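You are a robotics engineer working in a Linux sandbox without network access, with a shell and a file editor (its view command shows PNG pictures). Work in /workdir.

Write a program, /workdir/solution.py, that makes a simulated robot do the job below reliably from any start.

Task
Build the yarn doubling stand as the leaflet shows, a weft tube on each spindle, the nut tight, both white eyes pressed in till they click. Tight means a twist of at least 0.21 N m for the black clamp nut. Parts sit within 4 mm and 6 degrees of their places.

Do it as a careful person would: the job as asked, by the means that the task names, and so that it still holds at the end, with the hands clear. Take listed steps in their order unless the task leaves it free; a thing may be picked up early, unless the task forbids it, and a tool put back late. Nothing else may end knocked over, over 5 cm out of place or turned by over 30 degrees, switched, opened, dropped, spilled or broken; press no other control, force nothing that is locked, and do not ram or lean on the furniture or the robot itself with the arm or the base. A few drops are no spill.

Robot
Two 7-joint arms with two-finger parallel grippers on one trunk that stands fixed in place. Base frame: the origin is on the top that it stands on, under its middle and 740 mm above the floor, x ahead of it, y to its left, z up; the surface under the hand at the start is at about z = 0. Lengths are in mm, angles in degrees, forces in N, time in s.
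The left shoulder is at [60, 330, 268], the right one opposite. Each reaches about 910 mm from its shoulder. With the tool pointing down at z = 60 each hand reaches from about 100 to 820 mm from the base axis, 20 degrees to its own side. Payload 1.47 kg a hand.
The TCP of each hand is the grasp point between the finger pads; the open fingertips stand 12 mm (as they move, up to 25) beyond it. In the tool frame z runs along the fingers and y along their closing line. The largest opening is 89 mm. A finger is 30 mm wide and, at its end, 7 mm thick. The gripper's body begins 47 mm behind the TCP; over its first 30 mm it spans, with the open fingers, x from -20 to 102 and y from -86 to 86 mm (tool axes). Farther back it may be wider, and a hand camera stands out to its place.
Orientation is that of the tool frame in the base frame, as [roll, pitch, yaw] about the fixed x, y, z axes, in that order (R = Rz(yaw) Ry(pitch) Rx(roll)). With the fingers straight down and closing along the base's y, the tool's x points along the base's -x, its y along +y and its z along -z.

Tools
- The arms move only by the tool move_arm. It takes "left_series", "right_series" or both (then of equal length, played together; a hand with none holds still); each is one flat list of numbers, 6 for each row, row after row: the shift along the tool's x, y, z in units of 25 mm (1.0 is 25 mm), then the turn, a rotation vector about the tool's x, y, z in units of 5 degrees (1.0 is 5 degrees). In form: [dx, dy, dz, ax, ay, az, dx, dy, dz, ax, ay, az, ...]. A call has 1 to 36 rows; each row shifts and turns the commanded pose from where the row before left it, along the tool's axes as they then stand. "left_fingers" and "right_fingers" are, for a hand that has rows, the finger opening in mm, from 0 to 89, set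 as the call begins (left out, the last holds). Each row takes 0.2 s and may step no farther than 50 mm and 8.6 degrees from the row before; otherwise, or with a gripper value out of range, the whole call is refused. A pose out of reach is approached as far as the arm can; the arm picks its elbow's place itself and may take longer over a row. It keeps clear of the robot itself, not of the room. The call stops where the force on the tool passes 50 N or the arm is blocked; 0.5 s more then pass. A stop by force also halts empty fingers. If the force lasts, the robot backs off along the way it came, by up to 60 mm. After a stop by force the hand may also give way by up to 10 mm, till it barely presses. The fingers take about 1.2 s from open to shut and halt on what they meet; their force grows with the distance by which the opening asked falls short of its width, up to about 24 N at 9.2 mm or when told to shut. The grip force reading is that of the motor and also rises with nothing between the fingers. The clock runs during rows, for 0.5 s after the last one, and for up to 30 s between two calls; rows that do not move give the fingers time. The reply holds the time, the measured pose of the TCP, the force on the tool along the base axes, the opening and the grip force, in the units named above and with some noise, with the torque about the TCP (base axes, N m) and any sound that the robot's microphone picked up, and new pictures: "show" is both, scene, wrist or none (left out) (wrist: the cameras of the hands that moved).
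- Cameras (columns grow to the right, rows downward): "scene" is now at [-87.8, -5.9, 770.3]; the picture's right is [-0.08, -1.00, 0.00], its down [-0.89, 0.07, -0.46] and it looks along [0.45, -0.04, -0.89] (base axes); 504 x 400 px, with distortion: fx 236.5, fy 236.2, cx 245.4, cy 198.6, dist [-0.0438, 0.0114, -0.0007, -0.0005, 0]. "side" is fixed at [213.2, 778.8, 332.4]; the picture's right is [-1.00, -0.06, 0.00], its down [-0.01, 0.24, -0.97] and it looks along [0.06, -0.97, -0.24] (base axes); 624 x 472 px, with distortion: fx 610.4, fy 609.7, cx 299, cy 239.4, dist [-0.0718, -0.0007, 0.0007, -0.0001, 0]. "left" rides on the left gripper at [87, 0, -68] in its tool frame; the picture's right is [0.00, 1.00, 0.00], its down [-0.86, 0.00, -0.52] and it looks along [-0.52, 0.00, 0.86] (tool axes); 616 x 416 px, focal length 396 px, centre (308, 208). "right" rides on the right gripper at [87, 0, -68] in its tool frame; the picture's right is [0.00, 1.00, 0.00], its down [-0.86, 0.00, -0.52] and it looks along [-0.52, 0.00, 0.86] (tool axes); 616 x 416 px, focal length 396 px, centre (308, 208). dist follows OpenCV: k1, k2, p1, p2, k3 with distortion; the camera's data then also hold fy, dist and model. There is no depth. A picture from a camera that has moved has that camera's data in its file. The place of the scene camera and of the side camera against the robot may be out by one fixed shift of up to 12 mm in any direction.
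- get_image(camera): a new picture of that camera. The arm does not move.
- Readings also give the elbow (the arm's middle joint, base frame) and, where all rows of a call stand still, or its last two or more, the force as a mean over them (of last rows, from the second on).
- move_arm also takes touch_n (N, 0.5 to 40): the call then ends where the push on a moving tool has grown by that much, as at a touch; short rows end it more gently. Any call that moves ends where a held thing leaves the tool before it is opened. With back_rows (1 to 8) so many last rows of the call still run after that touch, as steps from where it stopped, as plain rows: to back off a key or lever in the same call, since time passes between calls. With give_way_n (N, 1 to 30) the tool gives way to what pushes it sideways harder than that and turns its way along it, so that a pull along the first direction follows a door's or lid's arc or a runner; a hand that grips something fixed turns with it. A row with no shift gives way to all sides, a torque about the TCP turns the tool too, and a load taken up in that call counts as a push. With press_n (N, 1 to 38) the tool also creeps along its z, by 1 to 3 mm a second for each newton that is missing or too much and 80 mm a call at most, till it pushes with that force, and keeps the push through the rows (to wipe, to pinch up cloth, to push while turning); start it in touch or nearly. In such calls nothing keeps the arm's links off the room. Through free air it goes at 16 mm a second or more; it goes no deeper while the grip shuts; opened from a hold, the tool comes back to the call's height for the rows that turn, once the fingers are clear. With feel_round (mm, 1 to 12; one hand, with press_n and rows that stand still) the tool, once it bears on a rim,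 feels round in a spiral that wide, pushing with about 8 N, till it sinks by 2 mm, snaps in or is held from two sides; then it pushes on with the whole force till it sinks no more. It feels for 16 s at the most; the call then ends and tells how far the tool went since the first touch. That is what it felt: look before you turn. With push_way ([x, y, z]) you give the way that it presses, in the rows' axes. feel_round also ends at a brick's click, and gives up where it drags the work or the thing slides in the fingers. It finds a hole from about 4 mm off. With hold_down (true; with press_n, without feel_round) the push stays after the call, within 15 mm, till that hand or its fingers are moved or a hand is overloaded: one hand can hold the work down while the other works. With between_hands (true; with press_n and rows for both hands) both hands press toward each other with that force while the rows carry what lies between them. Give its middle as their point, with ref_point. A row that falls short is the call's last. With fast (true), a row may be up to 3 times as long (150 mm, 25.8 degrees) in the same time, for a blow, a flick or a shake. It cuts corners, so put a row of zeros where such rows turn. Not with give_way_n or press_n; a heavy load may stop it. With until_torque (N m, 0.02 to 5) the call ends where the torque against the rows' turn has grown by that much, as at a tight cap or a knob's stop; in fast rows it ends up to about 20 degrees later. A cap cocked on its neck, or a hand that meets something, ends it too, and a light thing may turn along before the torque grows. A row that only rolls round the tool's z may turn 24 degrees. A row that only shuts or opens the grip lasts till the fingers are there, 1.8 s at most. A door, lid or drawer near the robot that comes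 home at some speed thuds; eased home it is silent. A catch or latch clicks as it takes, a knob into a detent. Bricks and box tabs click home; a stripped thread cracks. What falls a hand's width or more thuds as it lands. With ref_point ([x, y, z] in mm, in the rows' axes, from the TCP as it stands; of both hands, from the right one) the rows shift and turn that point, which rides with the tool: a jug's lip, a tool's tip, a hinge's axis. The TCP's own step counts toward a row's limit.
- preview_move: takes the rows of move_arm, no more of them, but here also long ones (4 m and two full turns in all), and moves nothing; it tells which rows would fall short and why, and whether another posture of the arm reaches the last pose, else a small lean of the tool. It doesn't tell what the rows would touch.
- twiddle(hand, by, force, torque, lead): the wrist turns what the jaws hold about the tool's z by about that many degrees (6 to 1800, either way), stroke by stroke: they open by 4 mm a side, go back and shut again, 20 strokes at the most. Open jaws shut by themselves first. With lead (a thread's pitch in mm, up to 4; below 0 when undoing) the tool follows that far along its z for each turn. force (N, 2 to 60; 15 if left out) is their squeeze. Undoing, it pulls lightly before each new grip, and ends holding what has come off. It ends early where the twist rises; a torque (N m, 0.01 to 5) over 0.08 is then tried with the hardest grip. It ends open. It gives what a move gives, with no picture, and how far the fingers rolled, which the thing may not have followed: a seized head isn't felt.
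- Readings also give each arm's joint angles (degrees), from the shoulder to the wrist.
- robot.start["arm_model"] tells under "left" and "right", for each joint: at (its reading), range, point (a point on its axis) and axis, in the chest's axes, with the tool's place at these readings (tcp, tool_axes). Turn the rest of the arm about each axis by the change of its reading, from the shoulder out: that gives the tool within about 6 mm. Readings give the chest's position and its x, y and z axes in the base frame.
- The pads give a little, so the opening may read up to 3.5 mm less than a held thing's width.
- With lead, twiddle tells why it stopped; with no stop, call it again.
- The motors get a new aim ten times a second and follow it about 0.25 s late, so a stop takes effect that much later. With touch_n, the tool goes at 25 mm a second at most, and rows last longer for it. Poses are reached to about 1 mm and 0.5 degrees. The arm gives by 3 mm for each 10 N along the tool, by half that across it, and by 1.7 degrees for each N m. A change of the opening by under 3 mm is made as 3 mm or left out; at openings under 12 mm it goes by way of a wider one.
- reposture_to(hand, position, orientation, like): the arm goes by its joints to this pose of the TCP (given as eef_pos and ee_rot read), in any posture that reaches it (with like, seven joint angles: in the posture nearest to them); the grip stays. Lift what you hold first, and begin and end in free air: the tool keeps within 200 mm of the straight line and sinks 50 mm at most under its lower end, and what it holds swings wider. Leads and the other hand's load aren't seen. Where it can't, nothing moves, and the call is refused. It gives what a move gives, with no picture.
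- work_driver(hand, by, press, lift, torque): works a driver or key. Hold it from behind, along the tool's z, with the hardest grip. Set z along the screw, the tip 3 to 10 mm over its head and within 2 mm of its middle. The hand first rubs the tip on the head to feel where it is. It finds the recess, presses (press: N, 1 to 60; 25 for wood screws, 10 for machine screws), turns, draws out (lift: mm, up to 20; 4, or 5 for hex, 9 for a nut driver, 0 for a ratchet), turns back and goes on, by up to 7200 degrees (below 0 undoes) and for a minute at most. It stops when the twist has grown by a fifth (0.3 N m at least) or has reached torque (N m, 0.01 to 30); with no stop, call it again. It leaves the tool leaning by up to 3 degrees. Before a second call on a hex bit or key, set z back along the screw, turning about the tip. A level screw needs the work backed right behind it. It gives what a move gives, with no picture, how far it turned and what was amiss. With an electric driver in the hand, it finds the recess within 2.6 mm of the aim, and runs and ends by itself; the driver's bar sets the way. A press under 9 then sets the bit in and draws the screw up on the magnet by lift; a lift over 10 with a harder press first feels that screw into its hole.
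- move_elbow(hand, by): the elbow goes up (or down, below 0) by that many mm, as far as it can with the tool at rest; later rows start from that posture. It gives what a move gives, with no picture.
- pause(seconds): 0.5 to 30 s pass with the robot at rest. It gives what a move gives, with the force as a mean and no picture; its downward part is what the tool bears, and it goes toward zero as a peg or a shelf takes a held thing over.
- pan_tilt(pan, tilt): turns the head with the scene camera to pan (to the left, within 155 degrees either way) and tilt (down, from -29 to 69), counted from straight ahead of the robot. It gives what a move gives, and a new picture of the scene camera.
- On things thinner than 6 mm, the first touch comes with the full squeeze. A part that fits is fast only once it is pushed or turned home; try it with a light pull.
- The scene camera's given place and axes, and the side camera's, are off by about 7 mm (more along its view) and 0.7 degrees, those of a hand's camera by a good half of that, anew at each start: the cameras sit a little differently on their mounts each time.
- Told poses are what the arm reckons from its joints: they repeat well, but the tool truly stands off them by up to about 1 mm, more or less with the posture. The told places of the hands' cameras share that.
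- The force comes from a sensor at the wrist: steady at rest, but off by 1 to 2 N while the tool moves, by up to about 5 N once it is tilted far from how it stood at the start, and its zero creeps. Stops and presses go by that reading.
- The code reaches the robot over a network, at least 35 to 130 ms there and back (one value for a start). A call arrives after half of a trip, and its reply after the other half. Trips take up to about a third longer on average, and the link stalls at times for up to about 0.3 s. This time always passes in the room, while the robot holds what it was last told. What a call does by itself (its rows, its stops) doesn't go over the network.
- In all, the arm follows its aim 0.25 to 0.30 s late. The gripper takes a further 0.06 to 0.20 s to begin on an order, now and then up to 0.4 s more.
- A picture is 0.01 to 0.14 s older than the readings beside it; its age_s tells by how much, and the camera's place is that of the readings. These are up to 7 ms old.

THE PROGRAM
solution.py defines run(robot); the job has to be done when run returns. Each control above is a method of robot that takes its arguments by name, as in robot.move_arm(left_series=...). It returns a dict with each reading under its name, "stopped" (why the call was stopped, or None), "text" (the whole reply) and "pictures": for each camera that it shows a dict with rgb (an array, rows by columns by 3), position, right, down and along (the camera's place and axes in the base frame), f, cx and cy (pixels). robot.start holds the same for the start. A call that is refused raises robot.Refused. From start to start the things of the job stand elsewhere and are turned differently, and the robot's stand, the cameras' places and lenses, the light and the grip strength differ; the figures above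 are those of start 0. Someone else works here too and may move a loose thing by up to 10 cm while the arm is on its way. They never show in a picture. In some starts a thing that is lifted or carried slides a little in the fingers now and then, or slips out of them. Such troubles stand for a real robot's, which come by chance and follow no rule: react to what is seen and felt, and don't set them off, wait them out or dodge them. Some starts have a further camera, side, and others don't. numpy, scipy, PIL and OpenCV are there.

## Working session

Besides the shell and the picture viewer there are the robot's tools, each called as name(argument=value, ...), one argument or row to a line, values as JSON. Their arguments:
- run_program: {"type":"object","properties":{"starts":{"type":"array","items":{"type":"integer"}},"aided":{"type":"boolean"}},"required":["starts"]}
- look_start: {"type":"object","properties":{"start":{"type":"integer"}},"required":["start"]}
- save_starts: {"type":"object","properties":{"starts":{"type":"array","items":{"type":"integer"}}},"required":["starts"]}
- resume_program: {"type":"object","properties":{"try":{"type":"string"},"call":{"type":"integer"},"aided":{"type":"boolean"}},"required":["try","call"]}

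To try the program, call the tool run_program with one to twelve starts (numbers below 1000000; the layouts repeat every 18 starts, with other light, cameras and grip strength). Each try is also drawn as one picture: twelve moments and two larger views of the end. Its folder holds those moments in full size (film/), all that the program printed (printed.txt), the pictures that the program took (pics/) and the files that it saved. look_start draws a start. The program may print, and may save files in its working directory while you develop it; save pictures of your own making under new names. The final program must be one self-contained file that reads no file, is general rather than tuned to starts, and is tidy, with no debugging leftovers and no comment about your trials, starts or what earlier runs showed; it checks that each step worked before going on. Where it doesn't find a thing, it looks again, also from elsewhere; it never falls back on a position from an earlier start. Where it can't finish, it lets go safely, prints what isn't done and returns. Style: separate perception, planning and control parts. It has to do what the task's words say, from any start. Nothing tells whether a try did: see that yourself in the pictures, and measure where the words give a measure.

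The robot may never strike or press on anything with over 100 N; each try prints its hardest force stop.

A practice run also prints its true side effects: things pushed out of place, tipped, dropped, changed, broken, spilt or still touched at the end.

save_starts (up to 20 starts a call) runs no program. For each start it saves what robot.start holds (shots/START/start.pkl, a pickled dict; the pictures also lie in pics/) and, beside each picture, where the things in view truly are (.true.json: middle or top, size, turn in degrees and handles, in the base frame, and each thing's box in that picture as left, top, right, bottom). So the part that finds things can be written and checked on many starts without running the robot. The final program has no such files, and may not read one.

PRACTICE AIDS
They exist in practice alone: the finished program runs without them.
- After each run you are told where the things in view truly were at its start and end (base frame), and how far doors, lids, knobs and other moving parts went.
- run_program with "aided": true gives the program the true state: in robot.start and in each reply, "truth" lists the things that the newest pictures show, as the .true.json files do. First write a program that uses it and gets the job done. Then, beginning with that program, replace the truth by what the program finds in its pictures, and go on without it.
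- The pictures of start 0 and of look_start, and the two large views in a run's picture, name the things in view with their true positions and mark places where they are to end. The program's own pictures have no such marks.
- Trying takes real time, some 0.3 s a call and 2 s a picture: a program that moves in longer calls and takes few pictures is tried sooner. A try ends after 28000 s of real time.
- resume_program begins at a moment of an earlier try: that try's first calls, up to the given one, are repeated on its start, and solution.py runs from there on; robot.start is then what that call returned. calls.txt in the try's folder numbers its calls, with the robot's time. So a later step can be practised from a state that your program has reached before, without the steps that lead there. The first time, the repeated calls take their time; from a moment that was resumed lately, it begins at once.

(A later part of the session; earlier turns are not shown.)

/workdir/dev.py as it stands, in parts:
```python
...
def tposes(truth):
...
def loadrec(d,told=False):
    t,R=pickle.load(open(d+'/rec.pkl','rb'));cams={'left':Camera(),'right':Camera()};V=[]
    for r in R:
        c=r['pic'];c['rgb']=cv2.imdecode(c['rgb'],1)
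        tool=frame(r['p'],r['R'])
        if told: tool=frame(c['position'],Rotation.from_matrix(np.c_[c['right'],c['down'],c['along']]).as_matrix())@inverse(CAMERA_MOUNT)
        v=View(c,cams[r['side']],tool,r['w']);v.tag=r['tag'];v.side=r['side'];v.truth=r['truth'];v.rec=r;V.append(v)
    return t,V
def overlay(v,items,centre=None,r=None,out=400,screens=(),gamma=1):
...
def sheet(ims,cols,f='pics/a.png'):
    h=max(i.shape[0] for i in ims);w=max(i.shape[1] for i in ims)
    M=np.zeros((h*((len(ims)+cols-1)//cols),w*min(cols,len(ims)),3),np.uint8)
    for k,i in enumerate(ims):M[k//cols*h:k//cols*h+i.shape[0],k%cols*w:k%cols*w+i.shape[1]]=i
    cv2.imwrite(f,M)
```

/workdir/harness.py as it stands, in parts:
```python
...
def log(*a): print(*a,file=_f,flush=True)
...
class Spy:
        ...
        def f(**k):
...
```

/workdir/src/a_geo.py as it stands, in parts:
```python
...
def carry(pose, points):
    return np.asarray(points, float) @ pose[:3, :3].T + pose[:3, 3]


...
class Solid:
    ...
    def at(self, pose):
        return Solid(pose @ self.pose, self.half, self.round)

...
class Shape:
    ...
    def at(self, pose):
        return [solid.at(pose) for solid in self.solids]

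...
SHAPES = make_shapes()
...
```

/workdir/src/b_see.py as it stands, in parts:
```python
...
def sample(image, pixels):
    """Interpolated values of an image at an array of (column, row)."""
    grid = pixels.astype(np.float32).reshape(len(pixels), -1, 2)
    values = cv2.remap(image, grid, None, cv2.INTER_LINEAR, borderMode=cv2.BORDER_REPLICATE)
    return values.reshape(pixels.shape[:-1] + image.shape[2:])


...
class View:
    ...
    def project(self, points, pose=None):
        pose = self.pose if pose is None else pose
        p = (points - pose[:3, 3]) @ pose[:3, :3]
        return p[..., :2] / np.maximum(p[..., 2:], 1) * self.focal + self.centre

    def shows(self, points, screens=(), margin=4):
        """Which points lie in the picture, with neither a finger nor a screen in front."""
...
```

run_program(
  starts=[18,19,20,21,22,23],
  aided=true,
)

```text
start 18: the program ran to its end; ended at 145 s after 67 calls; force stops 0; side effects: none; picture: runs/009_start18/film.png
truly, at the start (base frame, mm): dark oak block middle [248.0, -116.0, 17.0], turned 12.0 degrees; steel spindle middle [333.0, 286.0, 68.0], turned -91.0 degrees; orange weft tube middle [391.0, 290.0, 41.0], turned -69.0 degrees; steel spindle middle [332.0, 206.0, 68.0], turned -91.0 degrees; purple weft tube middle [366.0, 147.0, 41.0], turned -106.0 degrees; square post middle [385.0, -370.0, 109.0], turned -90.0 degrees; guide bar middle [310.0, -275.0, 14.0], turned 0.0 degrees; black clamp nut middle [274.0, -326.0, 14.0], turned 88.0 degrees; white thread eye middle [370.0, -324.0, 16.0], turned 98.0 degrees; white thread eye middle [198.0, -357.0, 16.0], turned -56.0 degrees; doubling stand leaflet middle [553.0, -90.0, 133.0], turned -90.0 degrees;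 fittings board middle [310.0, -330.0, 13.0], turned -90.0 degrees; weft board middle [288.0, 247.0, 14.0], turned -91.0 degrees
truly, at the end (base frame, mm): dark oak block middle [248.0, -116.0, 17.0], turned 12.0 degrees; steel spindle middle [333.0, 286.0, 68.0], turned -91.0 degrees; orange weft tube middle [391.0, 290.0, 41.0], turned -69.0 degrees; steel spindle middle [332.0, 206.0, 68.0], turned -91.0 degrees; purple weft tube middle [366.0, 147.0, 41.0], turned -106.0 degrees; square post middle [385.0, -370.0, 109.0], turned -90.0 degrees; guide bar middle [310.0, -275.0, 14.0], turned 0.0 degrees; black clamp nut middle [274.0, -326.0, 14.0], turned 88.0 degrees; white thread eye middle [370.0, -324.0, 16.0], turned 98.0 degrees; white thread eye middle [198.0, -357.0, 16.0], turned -56.0 degrees; fittings board middle [310.0, -330.0, 13.0], turned -90.0 degrees; blue towel middle [240.0, 516.0, 26.0], its own corners [[184.0, 430.0, 9.0], [217.0, 485.0, 1.0], [275.0, 600.0, 1.0], [180.0, 480.0, 14.0]], 16% lying open; weft board middle [288.0, 247.0, 14.0], turned -91.0 degrees; doubling stand leaflet middle [553.0, -90.0, 133.0], turned -90.0 degrees

start 19: the program ran to its end; ended at 143 s after 67 calls; force stops 0; side effects: none; picture: runs/009_start19/film.png
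truly, at the start (base frame, mm): dark oak block middle [239.0, 17.0, 17.0], turned 166.0 degrees; steel spindle middle [328.0, 383.0, 68.0], turned -92.0 degrees; orange weft tube middle [383.0, 329.0, 41.0], turned 123.0 degrees; steel spindle middle [325.0, 303.0, 68.0], turned -92.0 degrees; purple weft tube middle [254.0, 329.0, 44.0], turned -154.0 degrees; square post middle [372.0, -274.0, 109.0], turned -94.0 degrees; guide bar middle [312.0, -153.0, 14.0], turned -23.0 degrees; black clamp nut middle [283.0, -276.0, 14.0], turned -116.0 degrees; white thread eye middle [195.0, -221.0, 16.0], turned 107.0 degrees; white thread eye middle [289.0, -224.0, 16.0], turned 154.0 degrees; doubling stand leaflet middle [550.0, 57.0, 133.0], turned -94.0 degrees; fittings board middle [300.0, -228.0, 13.0], turned -94.0 degrees; weft board middle [282.0, 345.0, 14.0], turned -92.0 degrees
truly, at the end (base frame, mm): dark oak block middle [239.0, 17.0, 17.0], turned 166.0 degrees; steel spindle middle [328.0, 383.0, 68.0], turned -92.0 degrees; orange weft tube middle [383.0, 329.0, 41.0], turned 123.0 degrees; steel spindle middle [325.0, 303.0, 68.0], turned -92.0 degrees; purple weft tube middle [254.0, 329.0, 44.0], turned -154.0 degrees; square post middle [372.0, -274.0, 109.0], turned -94.0 degrees; guide bar middle [312.0, -153.0, 14.0], turned -23.0 degrees; black clamp nut middle [283.0, -276.0, 14.0], turned -116.0 degrees; white thread eye middle [195.0, -221.0, 16.0], turned 107.0 degrees; white thread eye middle [289.0, -224.0, 16.0], turned 154.0 degrees; weft board middle [282.0, 345.0, 14.0], turned -92.0 degrees; fittings board middle [300.0, -228.0, 13.0], turned -94.0 degrees; blue towel middle [240.0, 616.0, 26.0], its own corners [[184.0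, 530.0, 9.0], [217.0, 585.0, 1.0], [275.0, 700.0, 1.0], [180.0, 580.0, 14.0]], 16% lying open

start 20: the program ran to its end; ended at 146 s after 67 calls; force stops 0; side effects: none; picture: runs/009_start20/film.png
truly, at the start (base frame, mm): dark oak block middle [353.0, 49.0, 17.0], turned -165.0 degrees; steel spindle middle [382.0, 305.0, 68.0], turned -94.0 degrees; orange weft tube middle [419.0, 364.0, 41.0], turned 52.0 degrees; steel spindle middle [377.0, 225.0, 68.0], turned -94.0 degrees; purple weft tube middle [318.0, 225.0, 44.0], turned 42.0 degrees; square post middle [435.0, -320.0, 109.0], turned -90.0 degrees; guide bar middle [360.0, -225.0, 14.0], turned 0.0 degrees; black clamp nut middle [380.0, -270.0, 14.0], turned 18.0 degrees; white thread eye middle [258.0, -305.0, 16.0], turned 178.0 degrees; white thread eye middle [250.0, -343.0, 16.0], turned 162.0 degrees; weft board middle [335.0, 268.0, 14.0], turned -94.0 degrees; doubling stand leaflet middle [610.0, 0.0, 133.0], turned -90.0 degrees; fittings board middle [360.0, -280.0, 13.0], turned -90.0 degrees
truly, at the end (base frame, mm): dark oak block middle [353.0, 49.0, 17.0], turned -165.0 degrees; steel spindle middle [382.0, 305.0, 68.0], turned -94.0 degrees; orange weft tube middle [419.0, 364.0, 41.0], turned 52.0 degrees; steel spindle middle [377.0, 225.0, 68.0], turned -94.0 degrees; purple weft tube middle [318.0, 225.0, 44.0], turned 42.0 degrees; square post middle [435.0, -320.0, 109.0], turned -90.0 degrees; guide bar middle [360.0, -225.0, 14.0], turned 0.0 degrees; black clamp nut middle [380.0, -270.0, 14.0], turned 18.0 degrees; white thread eye middle [258.0, -305.0, 16.0], turned 178.0 degrees; white thread eye middle [250.0, -343.0,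 16.0], turned 162.0 degrees; fittings board middle [360.0, -280.0, 13.0], turned -90.0 degrees; weft board middle [335.0, 268.0, 14.0], turned -94.0 degrees; blue towel middle [290.0, 566.0, 26.0], its own corners [[234.0, 480.0, 9.0], [267.0, 535.0, 1.0], [325.0, 650.0, 1.0], [230.0, 530.0, 14.0]], 16% lying open

start 21: the program ran to its end; ended at 150 s after 67 calls; force stops 0; side effects: none; picture: runs/009_start21/film.png
truly, at the start (base frame, mm): dark oak block middle [262.0, -43.0, 17.0], turned 163.0 degrees; steel spindle middle [360.0, 274.0, 68.0], turned -98.0 degrees; orange weft tube middle [307.0, 252.0, 44.0], turned 95.0 degrees; steel spindle middle [349.0, 195.0, 68.0], turned -98.0 degrees; purple weft tube middle [243.0, 185.0, 44.0], turned -126.0 degrees; square post middle [384.0, -370.0, 109.0], turned -87.0 degrees; guide bar middle [333.0, -239.0, 12.0], turned -3.0 degrees; black clamp nut middle [285.0, -303.0, 14.0], turned -14.0 degrees; white thread eye middle [328.0, -326.0, 16.0], turned -168.0 degrees; white thread eye middle [197.0, -310.0, 16.0], turned 32.0 degrees; doubling stand leaflet middle [551.0, -42.0, 133.0], turned -90.0 degrees; weft board middle [310.0, 240.0, 14.0], turned -98.0 degrees; fittings board middle [307.0, -334.0, 13.0], turned -87.0 degrees
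truly, at the end (base frame, mm): dark oak block middle [262.0, -43.0, 17.0], turned 163.0 degrees; steel spindle middle [360.0, 274.0, 68.0], turned -98.0 degrees; orange weft tube middle [307.0, 252.0, 44.0], turned 95.0 degrees; steel spindle middle [349.0, 195.0, 68.0], turned -98.0 degrees; purple weft tube middle [243.0, 185.0, 44.0], turned -126.0 degrees; square post middle [384.0, -370.0, 109.0], turned -87.0 degrees; guide bar middle [333.0, -239.0, 12.0], turned -3.0 degrees; black clamp nut middle [285.0, -303.0, 14.0], turned -14.0 degrees; white thread eye middle [328.0, -326.0, 16.0], turned -168.0 degrees; white thread eye middle [197.0, -310.0, 16.0], turned 32.0 degrees; fittings board middle [307.0, -334.0, 13.0], turned -87.0 degrees; blue towel middle [240.0, 516.0, 26.0], its own corners [[184.0, 430.0, 9.0], [217.0, 485.0, 1.0], [275.0, 600.0, 1.0], [180.0, 480.0, 14.0]], 16% lying open; weft board middle [310.0, 240.0, 14.0], turned -98.0 degrees

start 22: the program ran to its end; ended at 138 s after 67 calls; force stops 0; side effects: none; picture: runs/009_start22/film.png
truly, at the start (base frame, mm): dark oak block middle [303.0, -36.0, 17.0], turned 122.0 degrees; steel spindle middle [414.0, 270.0, 68.0], turned -94.0 degrees; orange weft tube middle [271.0, 307.0, 41.0], turned 12.0 degrees; steel spindle middle [408.0, 190.0, 68.0], turned -94.0 degrees; purple weft tube middle [361.0, 303.0, 44.0], turned 56.0 degrees; square post middle [445.0, -359.0, 109.0], turned -89.0 degrees; guide bar middle [368.0, -265.0, 14.0], turned 1.0 degrees; black clamp nut middle [355.0, -361.0, 14.0], turned 82.0 degrees; white thread eye middle [239.0, -344.0, 10.0], turned 161.0 degrees; white thread eye middle [352.0, -320.0, 16.0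], turned -87.0 degrees; weft board middle [366.0, 233.0, 14.0], turned -94.0 degrees; fittings board middle [369.0, -320.0, 13.0], turned -89.0 degrees; doubling stand leaflet middle [606.0, -45.0, 133.0], turned -89.0 degrees
truly, at the end (base frame, mm): dark oak block middle [303.0, -36.0, 17.0], turned 122.0 degrees; steel spindle middle [414.0, 270.0, 68.0], turned -94.0 degrees; orange weft tube middle [271.0, 307.0, 41.0], turned 12.0 degrees; steel spindle middle [408.0, 190.0, 68.0], turned -94.0 degrees; purple weft tube middle [361.0, 303.0, 44.0], turned 56.0 degrees; square post middle [445.0, -359.0, 109.0], turned -89.0 degrees; guide bar middle [368.0, -265.0, 14.0], turned 1.0 degrees; black clamp nut middle [355.0, -361.0, 14.0], turned 82.0 degrees; white thread eye middle [239.0, -344.0, 10.0], turned 161.0 degrees; white thread eye middle [352.0, -320.0, 16.0], turned -87.0 degrees; fittings board middle [369.0, -320.0, 13.0], turned -89.0 degrees; blue towel middle [290.0, 516.0, 26.0], its own corners [[234.0, 430.0, 9.0], [267.0, 485.0, 1.0], [325.0, 600.0, 1.0], [230.0, 480.0, 14.0]], 16% lying open; weft board middle [366.0, 233.0, 14.0], turned -94.0 degrees

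start 23: the program ran to its end; ended at 149 s after 67 calls; force stops 0; side effects: none; picture: runs/009_start23/film.png
truly, at the start (base frame, mm): dark oak block middle [328.0, 31.0, 17.0], turned -11.0 degrees; steel spindle middle [385.0, 347.0, 68.0], turned -78.0 degrees; orange weft tube middle [275.0, 347.0, 44.0], turned 101.0 degrees; steel spindle middle [401.0, 269.0, 68.0], turned -78.0 degrees; purple weft tube middle [293.0, 205.0, 44.0], turned -58.0 degrees; square post middle [435.0, -320.0, 109.0], turned -90.0 degrees; guide bar middle [305.0, -193.0, 14.0], turned -10.0 degrees; black clamp nut middle [424.0, -276.0, 14.0], turned 91.0 degrees; white thread eye middle [236.0, -280.0, 10.0], turned -45.0 degrees; white thread eye middle [366.0, -339.0, 16.0], turned -4.0 degrees; weft board middle [349.0, 299.0, 14.0], turned -78.0 degrees; fittings board middle [360.0, -280.0, 13.0], turned -90.0 degrees; doubling stand leaflet middle [606.0, -16.0, 133.0], turned -90.0 degrees
truly, at the end (base frame, mm): dark oak block middle [328.0, 31.0, 17.0], turned -11.0 degrees; steel spindle middle [385.0, 347.0, 68.0], turned -78.0 degrees; orange weft tube middle [275.0, 347.0, 44.0], turned 101.0 degrees; steel spindle middle [401.0, 269.0, 68.0], turned -78.0 degrees; purple weft tube middle [293.0, 205.0, 44.0], turned -58.0 degrees; square post middle [435.0, -320.0, 109.0], turned -90.0 degrees; guide bar middle [305.0, -193.0, 14.0], turned -10.0 degrees; black clamp nut middle [424.0, -276.0, 14.0], turned 91.0 degrees; white thread eye middle [236.0, -280.0, 10.0], turned -45.0 degrees; white thread eye middle [366.0, -339.0, 16.0], turned -4.0 degrees; weft board middle [349.0, 299.0, 14.0], turned -78.0 degrees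; fittings board middle [360.0, -280.0, 13.0], turned -90.0 degrees; blue towel middle [290.0, 566.0, 26.0], its own corners [[234.0, 480.0, 9.0], [267.0, 535.0, 1.0], [325.0, 650.0, 1.0], [230.0, 530.0, 14.0]], 16% lying open
```

```bash
cd /workdir; for d in runs/*_start{18,19,20,21,22,23}; do echo $d $(grep -v '^   ' $d/log.txt | cut -c1-150) $(grep -c stopped $d/log.txt); done
```

```text
runs/009_start18 {'name': 'doubling stand leaflet', 'centre': [553.0, -90.0, 133.0], 'size': [420.0, 193.0, 265.0], 'yaw': -90.0, 'tilt': 0, 'foot_top_z': [0.0, 265.0] calib [-5.22 1.51 3.31 0.11 -0.12 -0.41] 0.13270962640198314 calib [-1.05 3.33 -4.29 0.13 -0.07 0.03] 0.12326794714657165 0
runs/009_start19 {'name': 'doubling stand leaflet', 'centre': [550.0, 57.0, 133.0], 'size': [420.0, 193.0, 265.0], 'yaw': -94.0, 'tilt': 0, 'foot_top_z': [0.0, 265.0]} calib [ 0.29 -0.18 -4.44 0.22 -0.05 -0.27] 0.21736504953706168 calib [ 0.14 1.88 -1.75 -0.12 -0.58 0.11] 0.22296533375477184 0
runs/009_start20 {'name': 'doubling stand leaflet', 'centre': [610.0, 0.0, 133.0], 'size': [420.0, 193.0, 265.0], 'yaw': -90.0, 'tilt': 0, 'foot_top_z': [0.0, 265.0]} calib [ 2.63 -3.66 2.64 -0.49 -0.19 0.72] 0.17198908731902232 calib [ 2.96 -1.64 -9.67 0.06 -0.21 -0.01] 0.16687678536771844 0
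runs/009_start21 {'name': 'doubling stand leaflet', 'centre': [551.0, -42.0, 133.0], 'size': [420.0, 193.0, 265.0], 'yaw': -90.0, 'tilt': 0, 'foot_top_z': [0.0, 265.0] calib [ 0.88 -5.24 2.35 0.59 -0.34 0.45] 0.18838377469082973 calib [ 2.75 1.53 -3.72 -0. -0.52 0.1 ] 0.1573751010796286 0
runs/009_start22 {'name': 'doubling stand leaflet', 'centre': [606.0, -45.0, 133.0], 'size': [420.0, 193.0, 265.0], 'yaw': -89.0, 'tilt': 0, 'foot_top_z': [0.0, 265.0] calib [ 2.31 1.25 -8.63 -0.04 0.09 0.07] 0.1502799355775513 calib [ 0.45 -2.73 2.17 -0.06 -0.73 0.16] 0.1624104799273603 0
runs/009_start23 {'name': 'doubling stand leaflet', 'centre': [606.0, -16.0, 133.0], 'size': [420.0, 193.0, 265.0], 'yaw': -90.0, 'tilt': 0, 'foot_top_z': [0.0, 265.0] calib [-2.15 -2.45 3.11 -0.04 -0.07 -0.54] 0.15343719941528028 calib [-0.73 -0.41 4.78 -0.01 -0.47 0.17] 0.1297935868036864 0
```

run_program(
  starts=[26,29,32,33,34,35],
  aided=true,
)

```text
start 26: the program ran to its end; ended at 150 s after 67 calls; force stops 0; side effects: none; picture: runs/010_start26/film.png
truly, at the start (base frame, mm): dark oak block middle [334.0, 6.0, 17.0], turned -119.0 degrees; steel spindle middle [375.0, 349.0, 68.0], turned -68.0 degrees; orange weft tube middle [306.0, 351.0, 44.0], turned -147.0 degrees; steel spindle middle [406.0, 275.0, 68.0], turned -68.0 degrees; purple weft tube middle [444.0, 325.0, 41.0], turned -162.0 degrees; square post middle [442.0, -320.0, 109.0], turned -88.0 degrees; guide bar middle [238.0, -275.0, 12.0], turned -93.0 degrees; black clamp nut middle [344.0, -211.0, 14.0], turned 44.0 degrees; white thread eye middle [346.0, -343.0, 16.0], turned 87.0 degrees; white thread eye middle [400.0, -349.0, 16.0], turned -51.0 degrees; weft board middle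 [349.0, 295.0, 14.0], turned -68.0 degrees; doubling stand leaflet middle [611.0, 14.0, 133.0], turned -90.0 degrees; fittings board middle [365.0, -283.0, 13.0], turned -88.0 degrees
truly, at the end (base frame, mm): dark oak block middle [334.0, 6.0, 17.0], turned -119.0 degrees; steel spindle middle [375.0, 349.0, 68.0], turned -68.0 degrees; orange weft tube middle [306.0, 351.0, 44.0], turned -147.0 degrees; steel spindle middle [406.0, 275.0, 68.0], turned -68.0 degrees; purple weft tube middle [444.0, 325.0, 41.0], turned -162.0 degrees; square post middle [442.0, -320.0, 109.0], turned -88.0 degrees; guide bar middle [238.0, -275.0, 12.0], turned -93.0 degrees; black clamp nut middle [344.0, -211.0, 14.0], turned 44.0 degrees; white thread eye middle [346.0, -343.0, 16.0], turned 87.0 degrees; white thread eye middle [400.0, -349.0, 16.0], turned -51.0 degrees; weft board middle [349.0, 295.0, 14.0], turned -68.0 degrees; fittings board middle [365.0, -283.0, 13.0], turned -88.0 degrees; blue towel middle [290.0, 566.0, 26.0], its own corners [[234.0, 480.0, 9.0], [267.0, 535.0, 1.0], [325.0, 650.0, 1.0], [230.0, 530.0, 14.0]], 16% lying open

start 29: the program ran to its end; ended at 146 s after 67 calls; force stops 0; side effects: none; picture: runs/010_start29/film.png
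truly, at the start (base frame, mm): dark oak block middle [286.0, -97.0, 17.0], turned -143.0 degrees; steel spindle middle [358.0, 226.0, 68.0], turned -87.0 degrees; orange weft tube middle [272.0, 185.0, 44.0], turned -23.0 degrees; steel spindle middle [361.0, 146.0, 68.0], turned -87.0 degrees; purple weft tube middle [250.0, 102.0, 44.0], turned -154.0 degrees; square post middle [385.0, -420.0, 109.0], turned -90.0 degrees; guide bar middle [310.0, -325.0, 14.0], turned 0.0 degrees; black clamp nut middle [236.0, -269.0, 8.0], turned 90.0 degrees; white thread eye middle [240.0, -392.0, 18.0], turned -90.0 degrees; white thread eye middle [351.0, -377.0, 16.0], turned -69.0 degrees; fittings board middle [310.0, -380.0, 13.0], turned -90.0 degrees; doubling stand leaflet middle [552.0, -110.0, 133.0], turned -90.0 degrees; weft board middle [314.0, 184.0, 14.0], turned -87.0 degrees
truly, at the end (base frame, mm): dark oak block middle [211.0, -81.0, 17.0], turned -141.0 degrees; steel spindle middle [358.0, 226.0, 68.0], turned -87.0 degrees; orange weft tube middle [272.0, 185.0, 44.0], turned -23.0 degrees; steel spindle middle [361.0, 146.0, 68.0], turned -87.0 degrees; purple weft tube middle [250.0, 102.0, 44.0], turned -154.0 degrees; square post middle [385.0, -420.0, 109.0], turned -90.0 degrees; guide bar middle [310.0, -325.0, 14.0], turned 0.0 degrees; black clamp nut middle [236.0, -269.0, 8.0], turned 90.0 degrees; white thread eye middle [240.0, -392.0, 18.0], turned -90.0 degrees; white thread eye middle [351.0, -377.0, 16.0], turned -69.0 degrees; fittings board middle [310.0, -380.0, 13.0], turned -90.0 degrees; blue towel middle [240.0, 466.0, 26.0], its own corners [[184.0, 380.0, 9.0], [217.0, 435.0, 1.0], [275.0, 550.0, 1.0], [180.0, 430.0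, 14.0]], 16% lying open; weft board middle [314.0, 184.0, 14.0], turned -87.0 degrees; doubling stand leaflet middle [552.0, -110.0, 133.0], turned -90.0 degrees

start 32: the program ran to its end; ended at 145 s after 67 calls; force stops 0; side effects: none; picture: runs/010_start32/film.png
truly, at the start (base frame, mm): dark oak block middle [237.0, 11.0, 17.0], turned 21.0 degrees; steel spindle middle [339.0, 363.0, 68.0], turned -93.0 degrees; orange weft tube middle [205.0, 264.0, 44.0], turned 27.0 degrees; steel spindle middle [335.0, 283.0, 68.0], turned -93.0 degrees; purple weft tube middle [390.0, 276.0, 41.0], turned 15.0 degrees; square post middle [390.0, -300.0, 109.0], turned -92.0 degrees; guide bar middle [414.0, -233.0, 14.0], turned 7.0 degrees; black clamp nut middle [190.0, -304.0, 10.0], turned 85.0 degrees; white thread eye middle [284.0, -246.0, 16.0], turned -67.0 degrees; white thread eye middle [227.0, -237.0, 17.0], turned -133.0 degrees; doubling stand leaflet middle [560.0, 50.0, 133.0], turned -90.0 degrees; fittings board middle [316.0, -257.0, 13.0], turned -92.0 degrees; weft board middle [292.0, 325.0, 14.0], turned -93.0 degrees
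truly, at the end (base frame, mm): dark oak block middle [237.0, 11.0, 17.0], turned 21.0 degrees; steel spindle middle [339.0, 363.0, 68.0], turned -93.0 degrees; orange weft tube middle [205.0, 264.0, 44.0], turned 27.0 degrees; steel spindle middle [335.0, 283.0, 68.0], turned -93.0 degrees; purple weft tube middle [390.0, 276.0, 41.0], turned 15.0 degrees; square post middle [390.0, -300.0, 109.0], turned -92.0 degrees; guide bar middle [414.0, -233.0, 14.0], turned 7.0 degrees; black clamp nut middle [190.0, -304.0, 10.0], turned 85.0 degrees; white thread eye middle [284.0, -246.0, 16.0], turned -67.0 degrees; white thread eye middle [227.0, -237.0, 17.0], turned -133.0 degrees; weft board middle [292.0, 325.0, 14.0], turned -93.0 degrees; fittings board middle [316.0, -257.0, 13.0], turned -92.0 degrees; blue towel middle [240.0, 616.0, 26.0], its own corners [[184.0, 530.0, 9.0], [217.0, 585.0, 1.0], [275.0, 700.0, 1.0], [180.0, 580.0, 14.0]], 16% lying open

start 33: the program ran to its end; ended at 151 s after 67 calls; force stops 0; side effects: none; picture: runs/010_start33/film.png
truly, at the start (base frame, mm): dark oak block middle [314.0, 51.0, 17.0], turned 171.0 degrees; steel spindle middle [385.0, 344.0, 68.0], turned -100.0 degrees; orange weft tube middle [429.0, 273.0, 41.0], turned -169.0 degrees; steel spindle middle [371.0, 266.0, 68.0], turned -100.0 degrees; purple weft tube middle [259.0, 268.0, 44.0], turned 31.0 degrees; square post middle [434.0, -319.0, 109.0], turned -96.0 degrees; guide bar middle [368.0, -179.0, 13.0], turned 2.0 degrees; black clamp nut middle [335.0, -304.0, 14.0], turned 144.0 degrees; white thread eye middle [416.0, -261.0, 16.0], turned -100.0 degrees; white thread eye middle [230.0, -309.0, 10.0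], turned -93.0 degrees; doubling stand leaflet middle [609.0, 14.0, 133.0], turned -91.0 degrees; fittings board middle [364.0, -271.0, 13.0], turned -96.0 degrees; weft board middle [334.0, 313.0, 14.0], turned -100.0 degrees
truly, at the end (base frame, mm): dark oak block middle [314.0, 51.0, 17.0], turned 171.0 degrees; steel spindle middle [385.0, 344.0, 68.0], turned -100.0 degrees; orange weft tube middle [429.0, 273.0, 41.0], turned -169.0 degrees; steel spindle middle [371.0, 266.0, 68.0], turned -100.0 degrees; purple weft tube middle [259.0, 268.0, 44.0], turned 31.0 degrees; square post middle [434.0, -319.0, 109.0], turned -96.0 degrees; guide bar middle [368.0, -179.0, 13.0], turned 2.0 degrees; black clamp nut middle [335.0, -304.0, 14.0], turned 144.0 degrees; white thread eye middle [416.0, -261.0, 16.0], turned -100.0 degrees; white thread eye middle [230.0, -309.0, 10.0], turned -93.0 degrees; weft board middle [334.0, 313.0, 14.0], turned -100.0 degrees; fittings board middle [364.0, -271.0, 13.0], turned -96.0 degrees; blue towel middle [290.0, 566.0, 26.0], its own corners [[234.0, 480.0, 9.0], [267.0, 535.0, 1.0], [325.0, 650.0, 1.0], [230.0, 530.0, 14.0]], 16% lying open

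start 34: the program ran to its end; ended at 148 s after 67 calls; force stops 0; side effects: none; picture: runs/010_start34/film.png
truly, at the start (base frame, mm): dark oak block middle [273.0, -30.0, 17.0], turned 146.0 degrees; steel spindle middle [340.0, 280.0, 68.0], turned -98.0 degrees; orange weft tube middle [298.0, 319.0, 44.0], turned 83.0 degrees; steel spindle middle [329.0, 201.0, 68.0], turned -98.0 degrees; purple weft tube middle [190.0, 219.0, 42.0], turned 81.0 degrees; square post middle [385.0, -370.0, 109.0], turned -90.0 degrees; guide bar middle [257.0, -307.0, 14.0], turned 2.0 degrees; black clamp nut middle [336.0, -385.0, 14.0], turned -73.0 degrees; white thread eye middle [329.0, -231.0, 10.0], turned -4.0 degrees; white thread eye middle [240.0, -392.0, 18.0], turned -90.0 degrees; doubling stand leaflet middle [558.0, -59.0, 133.0], turned -91.0 degrees; weft board middle [290.0, 247.0, 14.0], turned -98.0 degrees; fittings board middle [310.0, -330.0, 13.0], turned -90.0 degrees
truly, at the end (base frame, mm): dark oak block middle [273.0, -30.0, 17.0], turned 146.0 degrees; steel spindle middle [340.0, 280.0, 68.0], turned -98.0 degrees; orange weft tube middle [298.0, 319.0, 44.0], turned 83.0 degrees; steel spindle middle [329.0, 201.0, 68.0], turned -98.0 degrees; purple weft tube middle [190.0, 219.0, 42.0], turned 81.0 degrees; square post middle [385.0, -370.0, 109.0], turned -90.0 degrees; guide bar middle [257.0, -307.0, 14.0], turned 2.0 degrees; black clamp nut middle [336.0, -385.0, 14.0], turned -73.0 degrees; white thread eye middle [329.0, -231.0, 10.0], turned -4.0 degrees; white thread eye middle [240.0, -392.0, 18.0], turned -90.0 degrees; fittings board middle [310.0, -330.0, 13.0], turned -90.0 degrees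; blue towel middle [240.0, 516.0, 26.0], its own corners [[184.0, 430.0, 9.0], [217.0, 485.0, 1.0], [275.0, 600.0, 1.0], [180.0, 480.0, 14.0]], 16% lying open; weft board middle [290.0, 247.0, 14.0], turned -98.0 degrees

start 35: the program ran to its end; ended at 146 s after 67 calls; force stops 0; side effects: none; picture: runs/010_start35/film.png
truly, at the start (base frame, mm): dark oak block middle [301.0, -30.0, 17.0], turned 46.0 degrees; steel spindle middle [352.0, 333.0, 68.0], turned -69.0 degrees; orange weft tube middle [431.0, 288.0, 41.0], turned 0.0 degrees; steel spindle middle [381.0, 259.0, 68.0], turned -69.0 degrees; purple weft tube middle [256.0, 279.0, 44.0], turned -87.0 degrees; square post middle [435.0, -320.0, 109.0], turned -90.0 degrees; guide bar middle [360.0, -225.0, 14.0], turned 0.0 degrees; black clamp nut middle [446.0, -268.0, 14.0], turned -99.0 degrees; white thread eye middle [349.0, -277.0, 16.0], turned -59.0 degrees; white thread eye middle [203.0, -308.0, 10.0], turned -58.0 degrees; weft board middle [324.0, 280.0, 14.0], turned -69.0 degrees; doubling stand leaflet middle [610.0, 0.0, 133.0], turned -90.0 degrees; fittings board middle [360.0, -280.0, 13.0], turned -90.0 degrees
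truly, at the end (base frame, mm): dark oak block middle [301.0, -30.0, 17.0], turned 46.0 degrees; steel spindle middle [352.0, 333.0, 68.0], turned -69.0 degrees; orange weft tube middle [431.0, 288.0, 41.0], turned 0.0 degrees; steel spindle middle [381.0, 259.0, 68.0], turned -69.0 degrees; purple weft tube middle [256.0, 279.0, 44.0], turned -87.0 degrees; square post middle [435.0, -320.0, 109.0], turned -90.0 degrees; guide bar middle [360.0, -225.0, 14.0], turned 0.0 degrees; black clamp nut middle [446.0, -268.0, 14.0], turned -99.0 degrees; white thread eye middle [349.0, -277.0, 16.0], turned -59.0 degrees; white thread eye middle [203.0, -308.0, 10.0], turned -58.0 degrees; fittings board middle [360.0, -280.0, 13.0], turned -90.0 degrees; weft board middle [324.0, 280.0, 14.0], turned -69.0 degrees; blue towel middle [290.0, 566.0, 26.0], its own corners [[234.0, 480.0, 9.0], [267.0, 535.0, 1.0], [325.0, 650.0, 1.0], [230.0, 530.0, 14.0]], 16% lying open
```

```bash
cd /workdir; for d in runs/010*; do echo $d $(grep -v '^   ' $d/log.txt | grep -v leaflet| cut -c1-150) $(grep -c stopped $d/log.txt); done
cat > t1.py <<'E'
exec(open('dev.py').read())
ims=[]
for d in sorted(glob.glob('runs/009*')+glob.glob('runs/010*')):
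    t,V=loadrec(d);S=[v for v in V if v.tag=='survey']
    ims.append(overlay(S[4 if len(ims)%3 else 1],[],out=500))
sheet(ims,3)
E
python t1.py
```

```text
runs/010_start26 calib [ 0.78 1.84 1.58 -0.66 0.13 0. ] 0.17873818757251292 calib [-1.88 1.1 -1.11 0.38 -0.2 0.12] 0.16783966639144013 0
runs/010_start29 calib [-3.73 0.44 1.22 -0.09 -0.07 -0.02] 0.14031367765736164 calib [ 0.64 4.93 4.93 -0.09 -0.15 0.16] 0.19858460866643338 0
runs/010_start32 calib [-0.39 -4.04 -6.79 -0.01 0.64 0.2 ] 0.12186820075769386 calib [-1.35 -1.48 1.93 0.49 -0.13 0.08] 0.11100719330654726 0
runs/010_start33 calib [ 0.77 0.7 4.69 -0.08 0.28 -0.16] 0.16361064321230068 calib [ 2.94 -1.35 -6.43 -0.02 -0.12 -0.16] 0.2200732893629665 0
runs/010_start34 calib [-0.95 1.47 10.84 -0.36 -0.55 -0.63] 0.1961987677567235 calib [-2.23 -1.6 -0.4 0.05 -0.13 -0.08] 0.17160012439151 0
runs/010_start35 calib [ 2.12 0.38 2.85 0.28 -0.15 0.09] 0.19696730236300447 calib [-2.87 -5.55 4.97 -0.46 0.19 -0.49] 0.28167186356616103 0
```

View /workdir/pics/a.png

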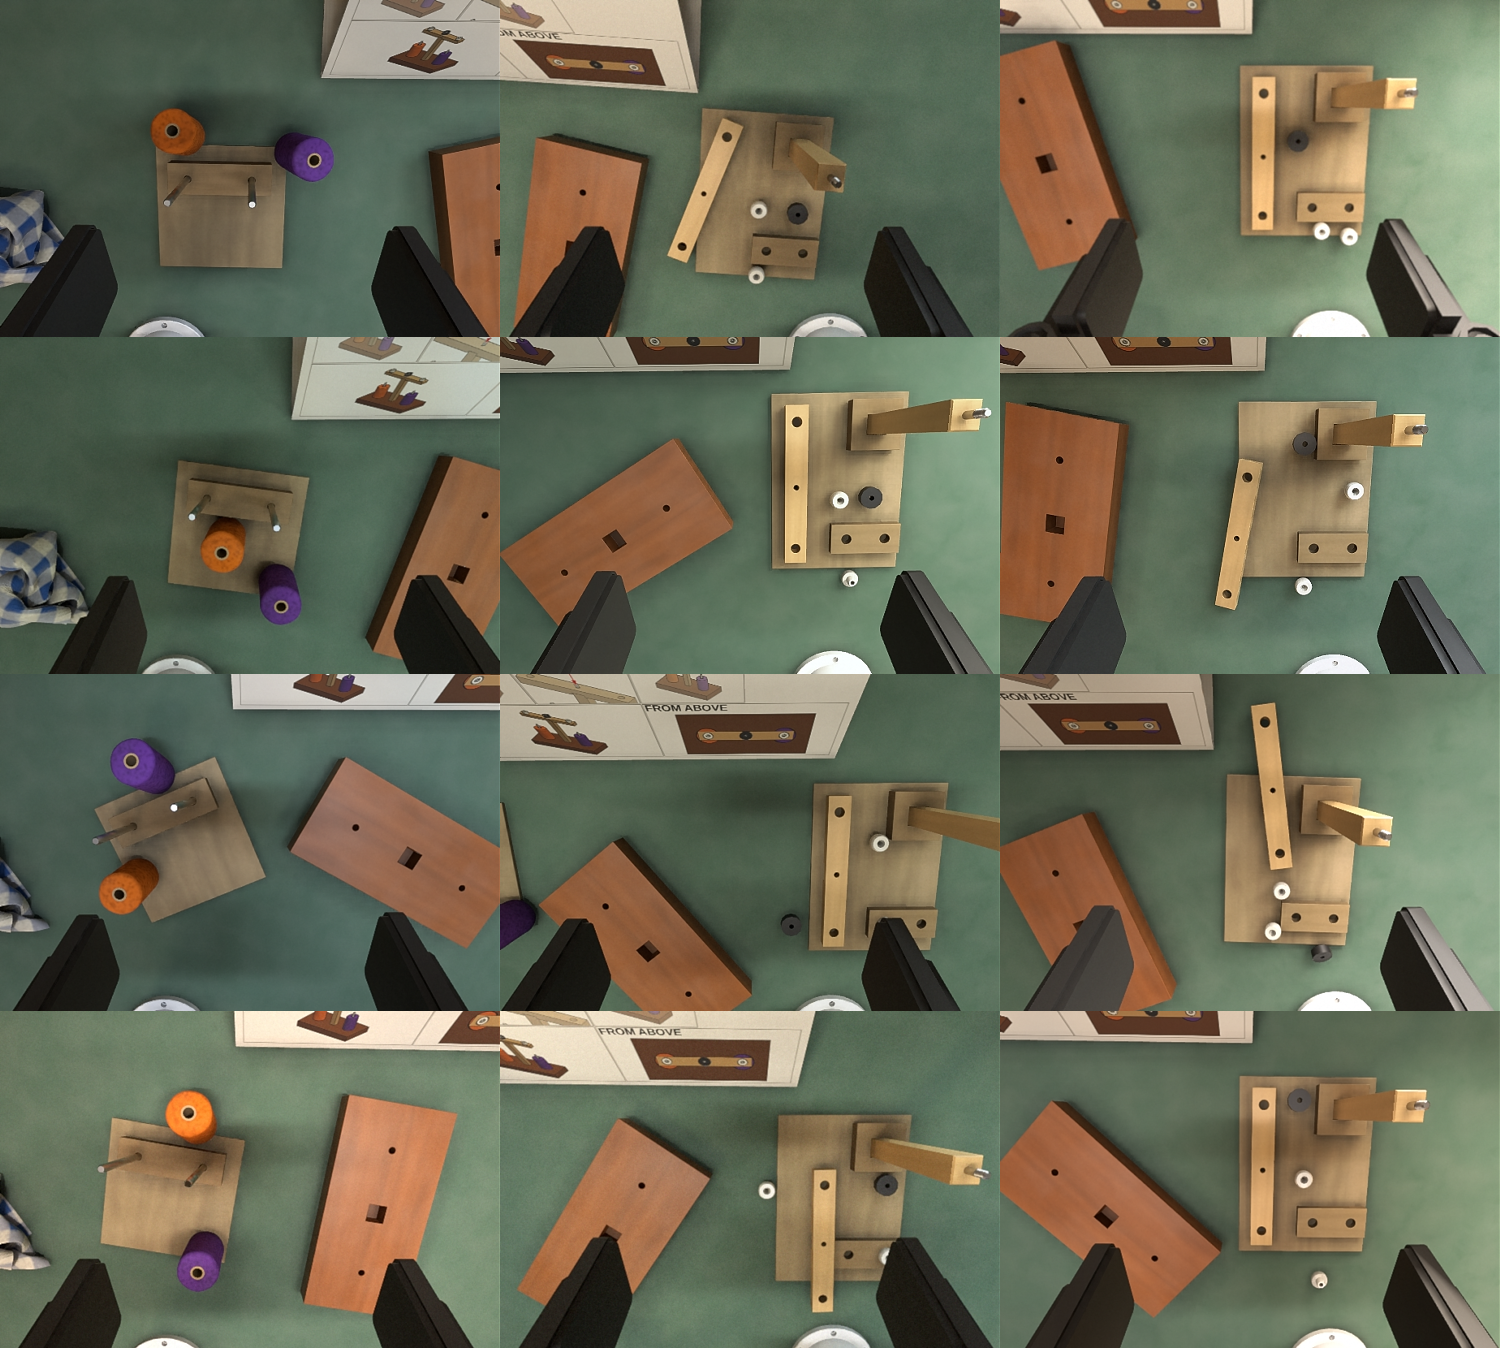

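```bash
cd /workdir && cat >> dev.py <<'E'
def load(d):
    t,V=loadrec(d)
    for v in V: v.camera.mount=v.rec['mount']
    return V
DATA=sorted(glob.glob('runs/009*')+glob.glob('runs/010*'))
def alltruth(V):
    n={}
    for v in V:
        tp=tposes(v.truth)
        for k in set(x[0] for x in tp):
            l=[x for x in tp if x[0]==k]
            if len(l)>=len(n.get(k,[])): n[k]=l
    return [x for l in n.values() for x in l]
E
cat > t1.py <<'E'
exec(open('dev.py').read())
from collections import defaultdict
S=defaultdict(list);T=[]
for d in DATA:
    V=load(d);tr=alltruth(V)
    for v in V:
        if v.tag=='calib' or ('29' in d and v.tag=='survey'): continue
        im=cv2.GaussianBlur(v.rgb.astype('f4'),(0,0),1);l=np.log(im+10);f=np.dstack([l[...,0]-l[...,1],l[...,2]-l[...,1],l.mean(-1)])
        g=(f[...,0]<-.1)&(f[...,1]<0);tm=np.median(f[g],0);T.append(np.r_[tm,g.mean(),v.tag=='survey'])
        S['table'].append(f[g][::500]-tm*(0,0,1))
        for i,(k,P,tilt) in enumerate(tr):
            if tilt not in(0,180):continue
            sh=SHAPES[k];p=carry(P,sh.skin*(.75,.75,1));p=p[p[:,2]>=P[2,3]+(3 if 'board' in k else 0)]
            scr=[s for j,(kk,PP,_) in enumerate(tr) if j!=i for s in SHAPES[kk].at(PP)]
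            p=p[v.shows(p,scr)]
            if len(p)>10: x=sample(f,v.project(p))-tm*(0,0,1);S[k].append(x[np.random.choice(len(x),100)])
for k,x in S.items():
    x=np.vstack(x);print(k.ljust(15),*np.percentile(x,[2,10,50,90,98],0).T)
T=np.array(T);print(np.percentile(T[T[:,4]>0],[0,50,100],0).T[:4].ravel(),np.percentile(T[T[:,4]==0],[0,50,100],0).T[:4].ravel());print(T[:11,:3].T)
E
python t1.py
```

```text
table           [-0.25 -0.22 -0.17 -0.12 -0.1 ] [-0.26 -0.23 -0.19 -0.13 -0.09] [-0.45 -0.24 -0.    0.18  0.3 ]
weft board      [0.1  0.12 0.19 0.25 0.29] [-0.45 -0.39 -0.31 -0.23 -0.18] [-0.86 -0.39  0.13  0.38  0.53]
spindle         [-0.14 -0.07  0.08  0.22  0.33] [-0.39 -0.34 -0.24 -0.09  0.  ] [-0.55 -0.44 -0.2   0.15  0.85]
block           [0.31 0.36 0.43 0.48 0.5 ] [-0.56 -0.49 -0.41 -0.3  -0.21] [-0.84 -0.17  0.1   0.26  0.36]
bar             [0.12 0.14 0.2  0.26 0.31] [-0.51 -0.44 -0.38 -0.32 -0.29] [-0.42  0.17  0.47  0.7   0.79]
fittings board  [0.06 0.11 0.17 0.23 0.28] [-0.47 -0.38 -0.3  -0.24 -0.2 ] [-0.92 -0.41  0.12  0.4   0.54]
eye             [-0.04 -0.    0.03  0.09  0.14] [-0.24 -0.17 -0.09 -0.01  0.  ] [-0.37  0.07  0.63  0.87  0.97]
nut             [-0.04 -0.01  0.05  0.1   0.16] [-0.22 -0.14 -0.06  0.    0.03] [-1.66 -0.95 -0.44 -0.14  0.06]
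post            [0.02 0.09 0.19 0.28 0.32] [-0.54 -0.49 -0.39 -0.28 -0.09] [-0.34 -0.23  0.23  0.58  0.7 ]
purple tube     [0.19 0.35 0.51 0.63 0.69] [-0.41  0.16  0.66  0.73  0.76] [-1.25 -0.88 -0.22  0.19  0.35]
orange tube     [0.18 0.41 0.67 0.74 0.78] [-1.3  -1.22 -1.04 -0.56 -0.33] [-1.19 -0.91 -0.25  0.16  0.32]
[-0.27 -0.16 -0.11 -0.26 -0.19 -0.09  4.23  4.59  4.96  0.33  0.54  0.72] [-0.27 -0.16 -0.11 -0.26 -0.19 -0.09  4.19  4.59  5.01  0.13  0.46  0.66]
[[-0.17 -0.18 -0.2  -0.17 -0.19 -0.17 -0.18 -0.19 -0.2  -0.2  -0.2 ]
 [-0.16 -0.15 -0.12 -0.16 -0.14 -0.16 -0.15 -0.14 -0.13 -0.13 -0.13]
 [ 4.39  4.45  4.49  4.34  4.47  4.3   4.44  4.41  4.56  4.47  4.51]]
```

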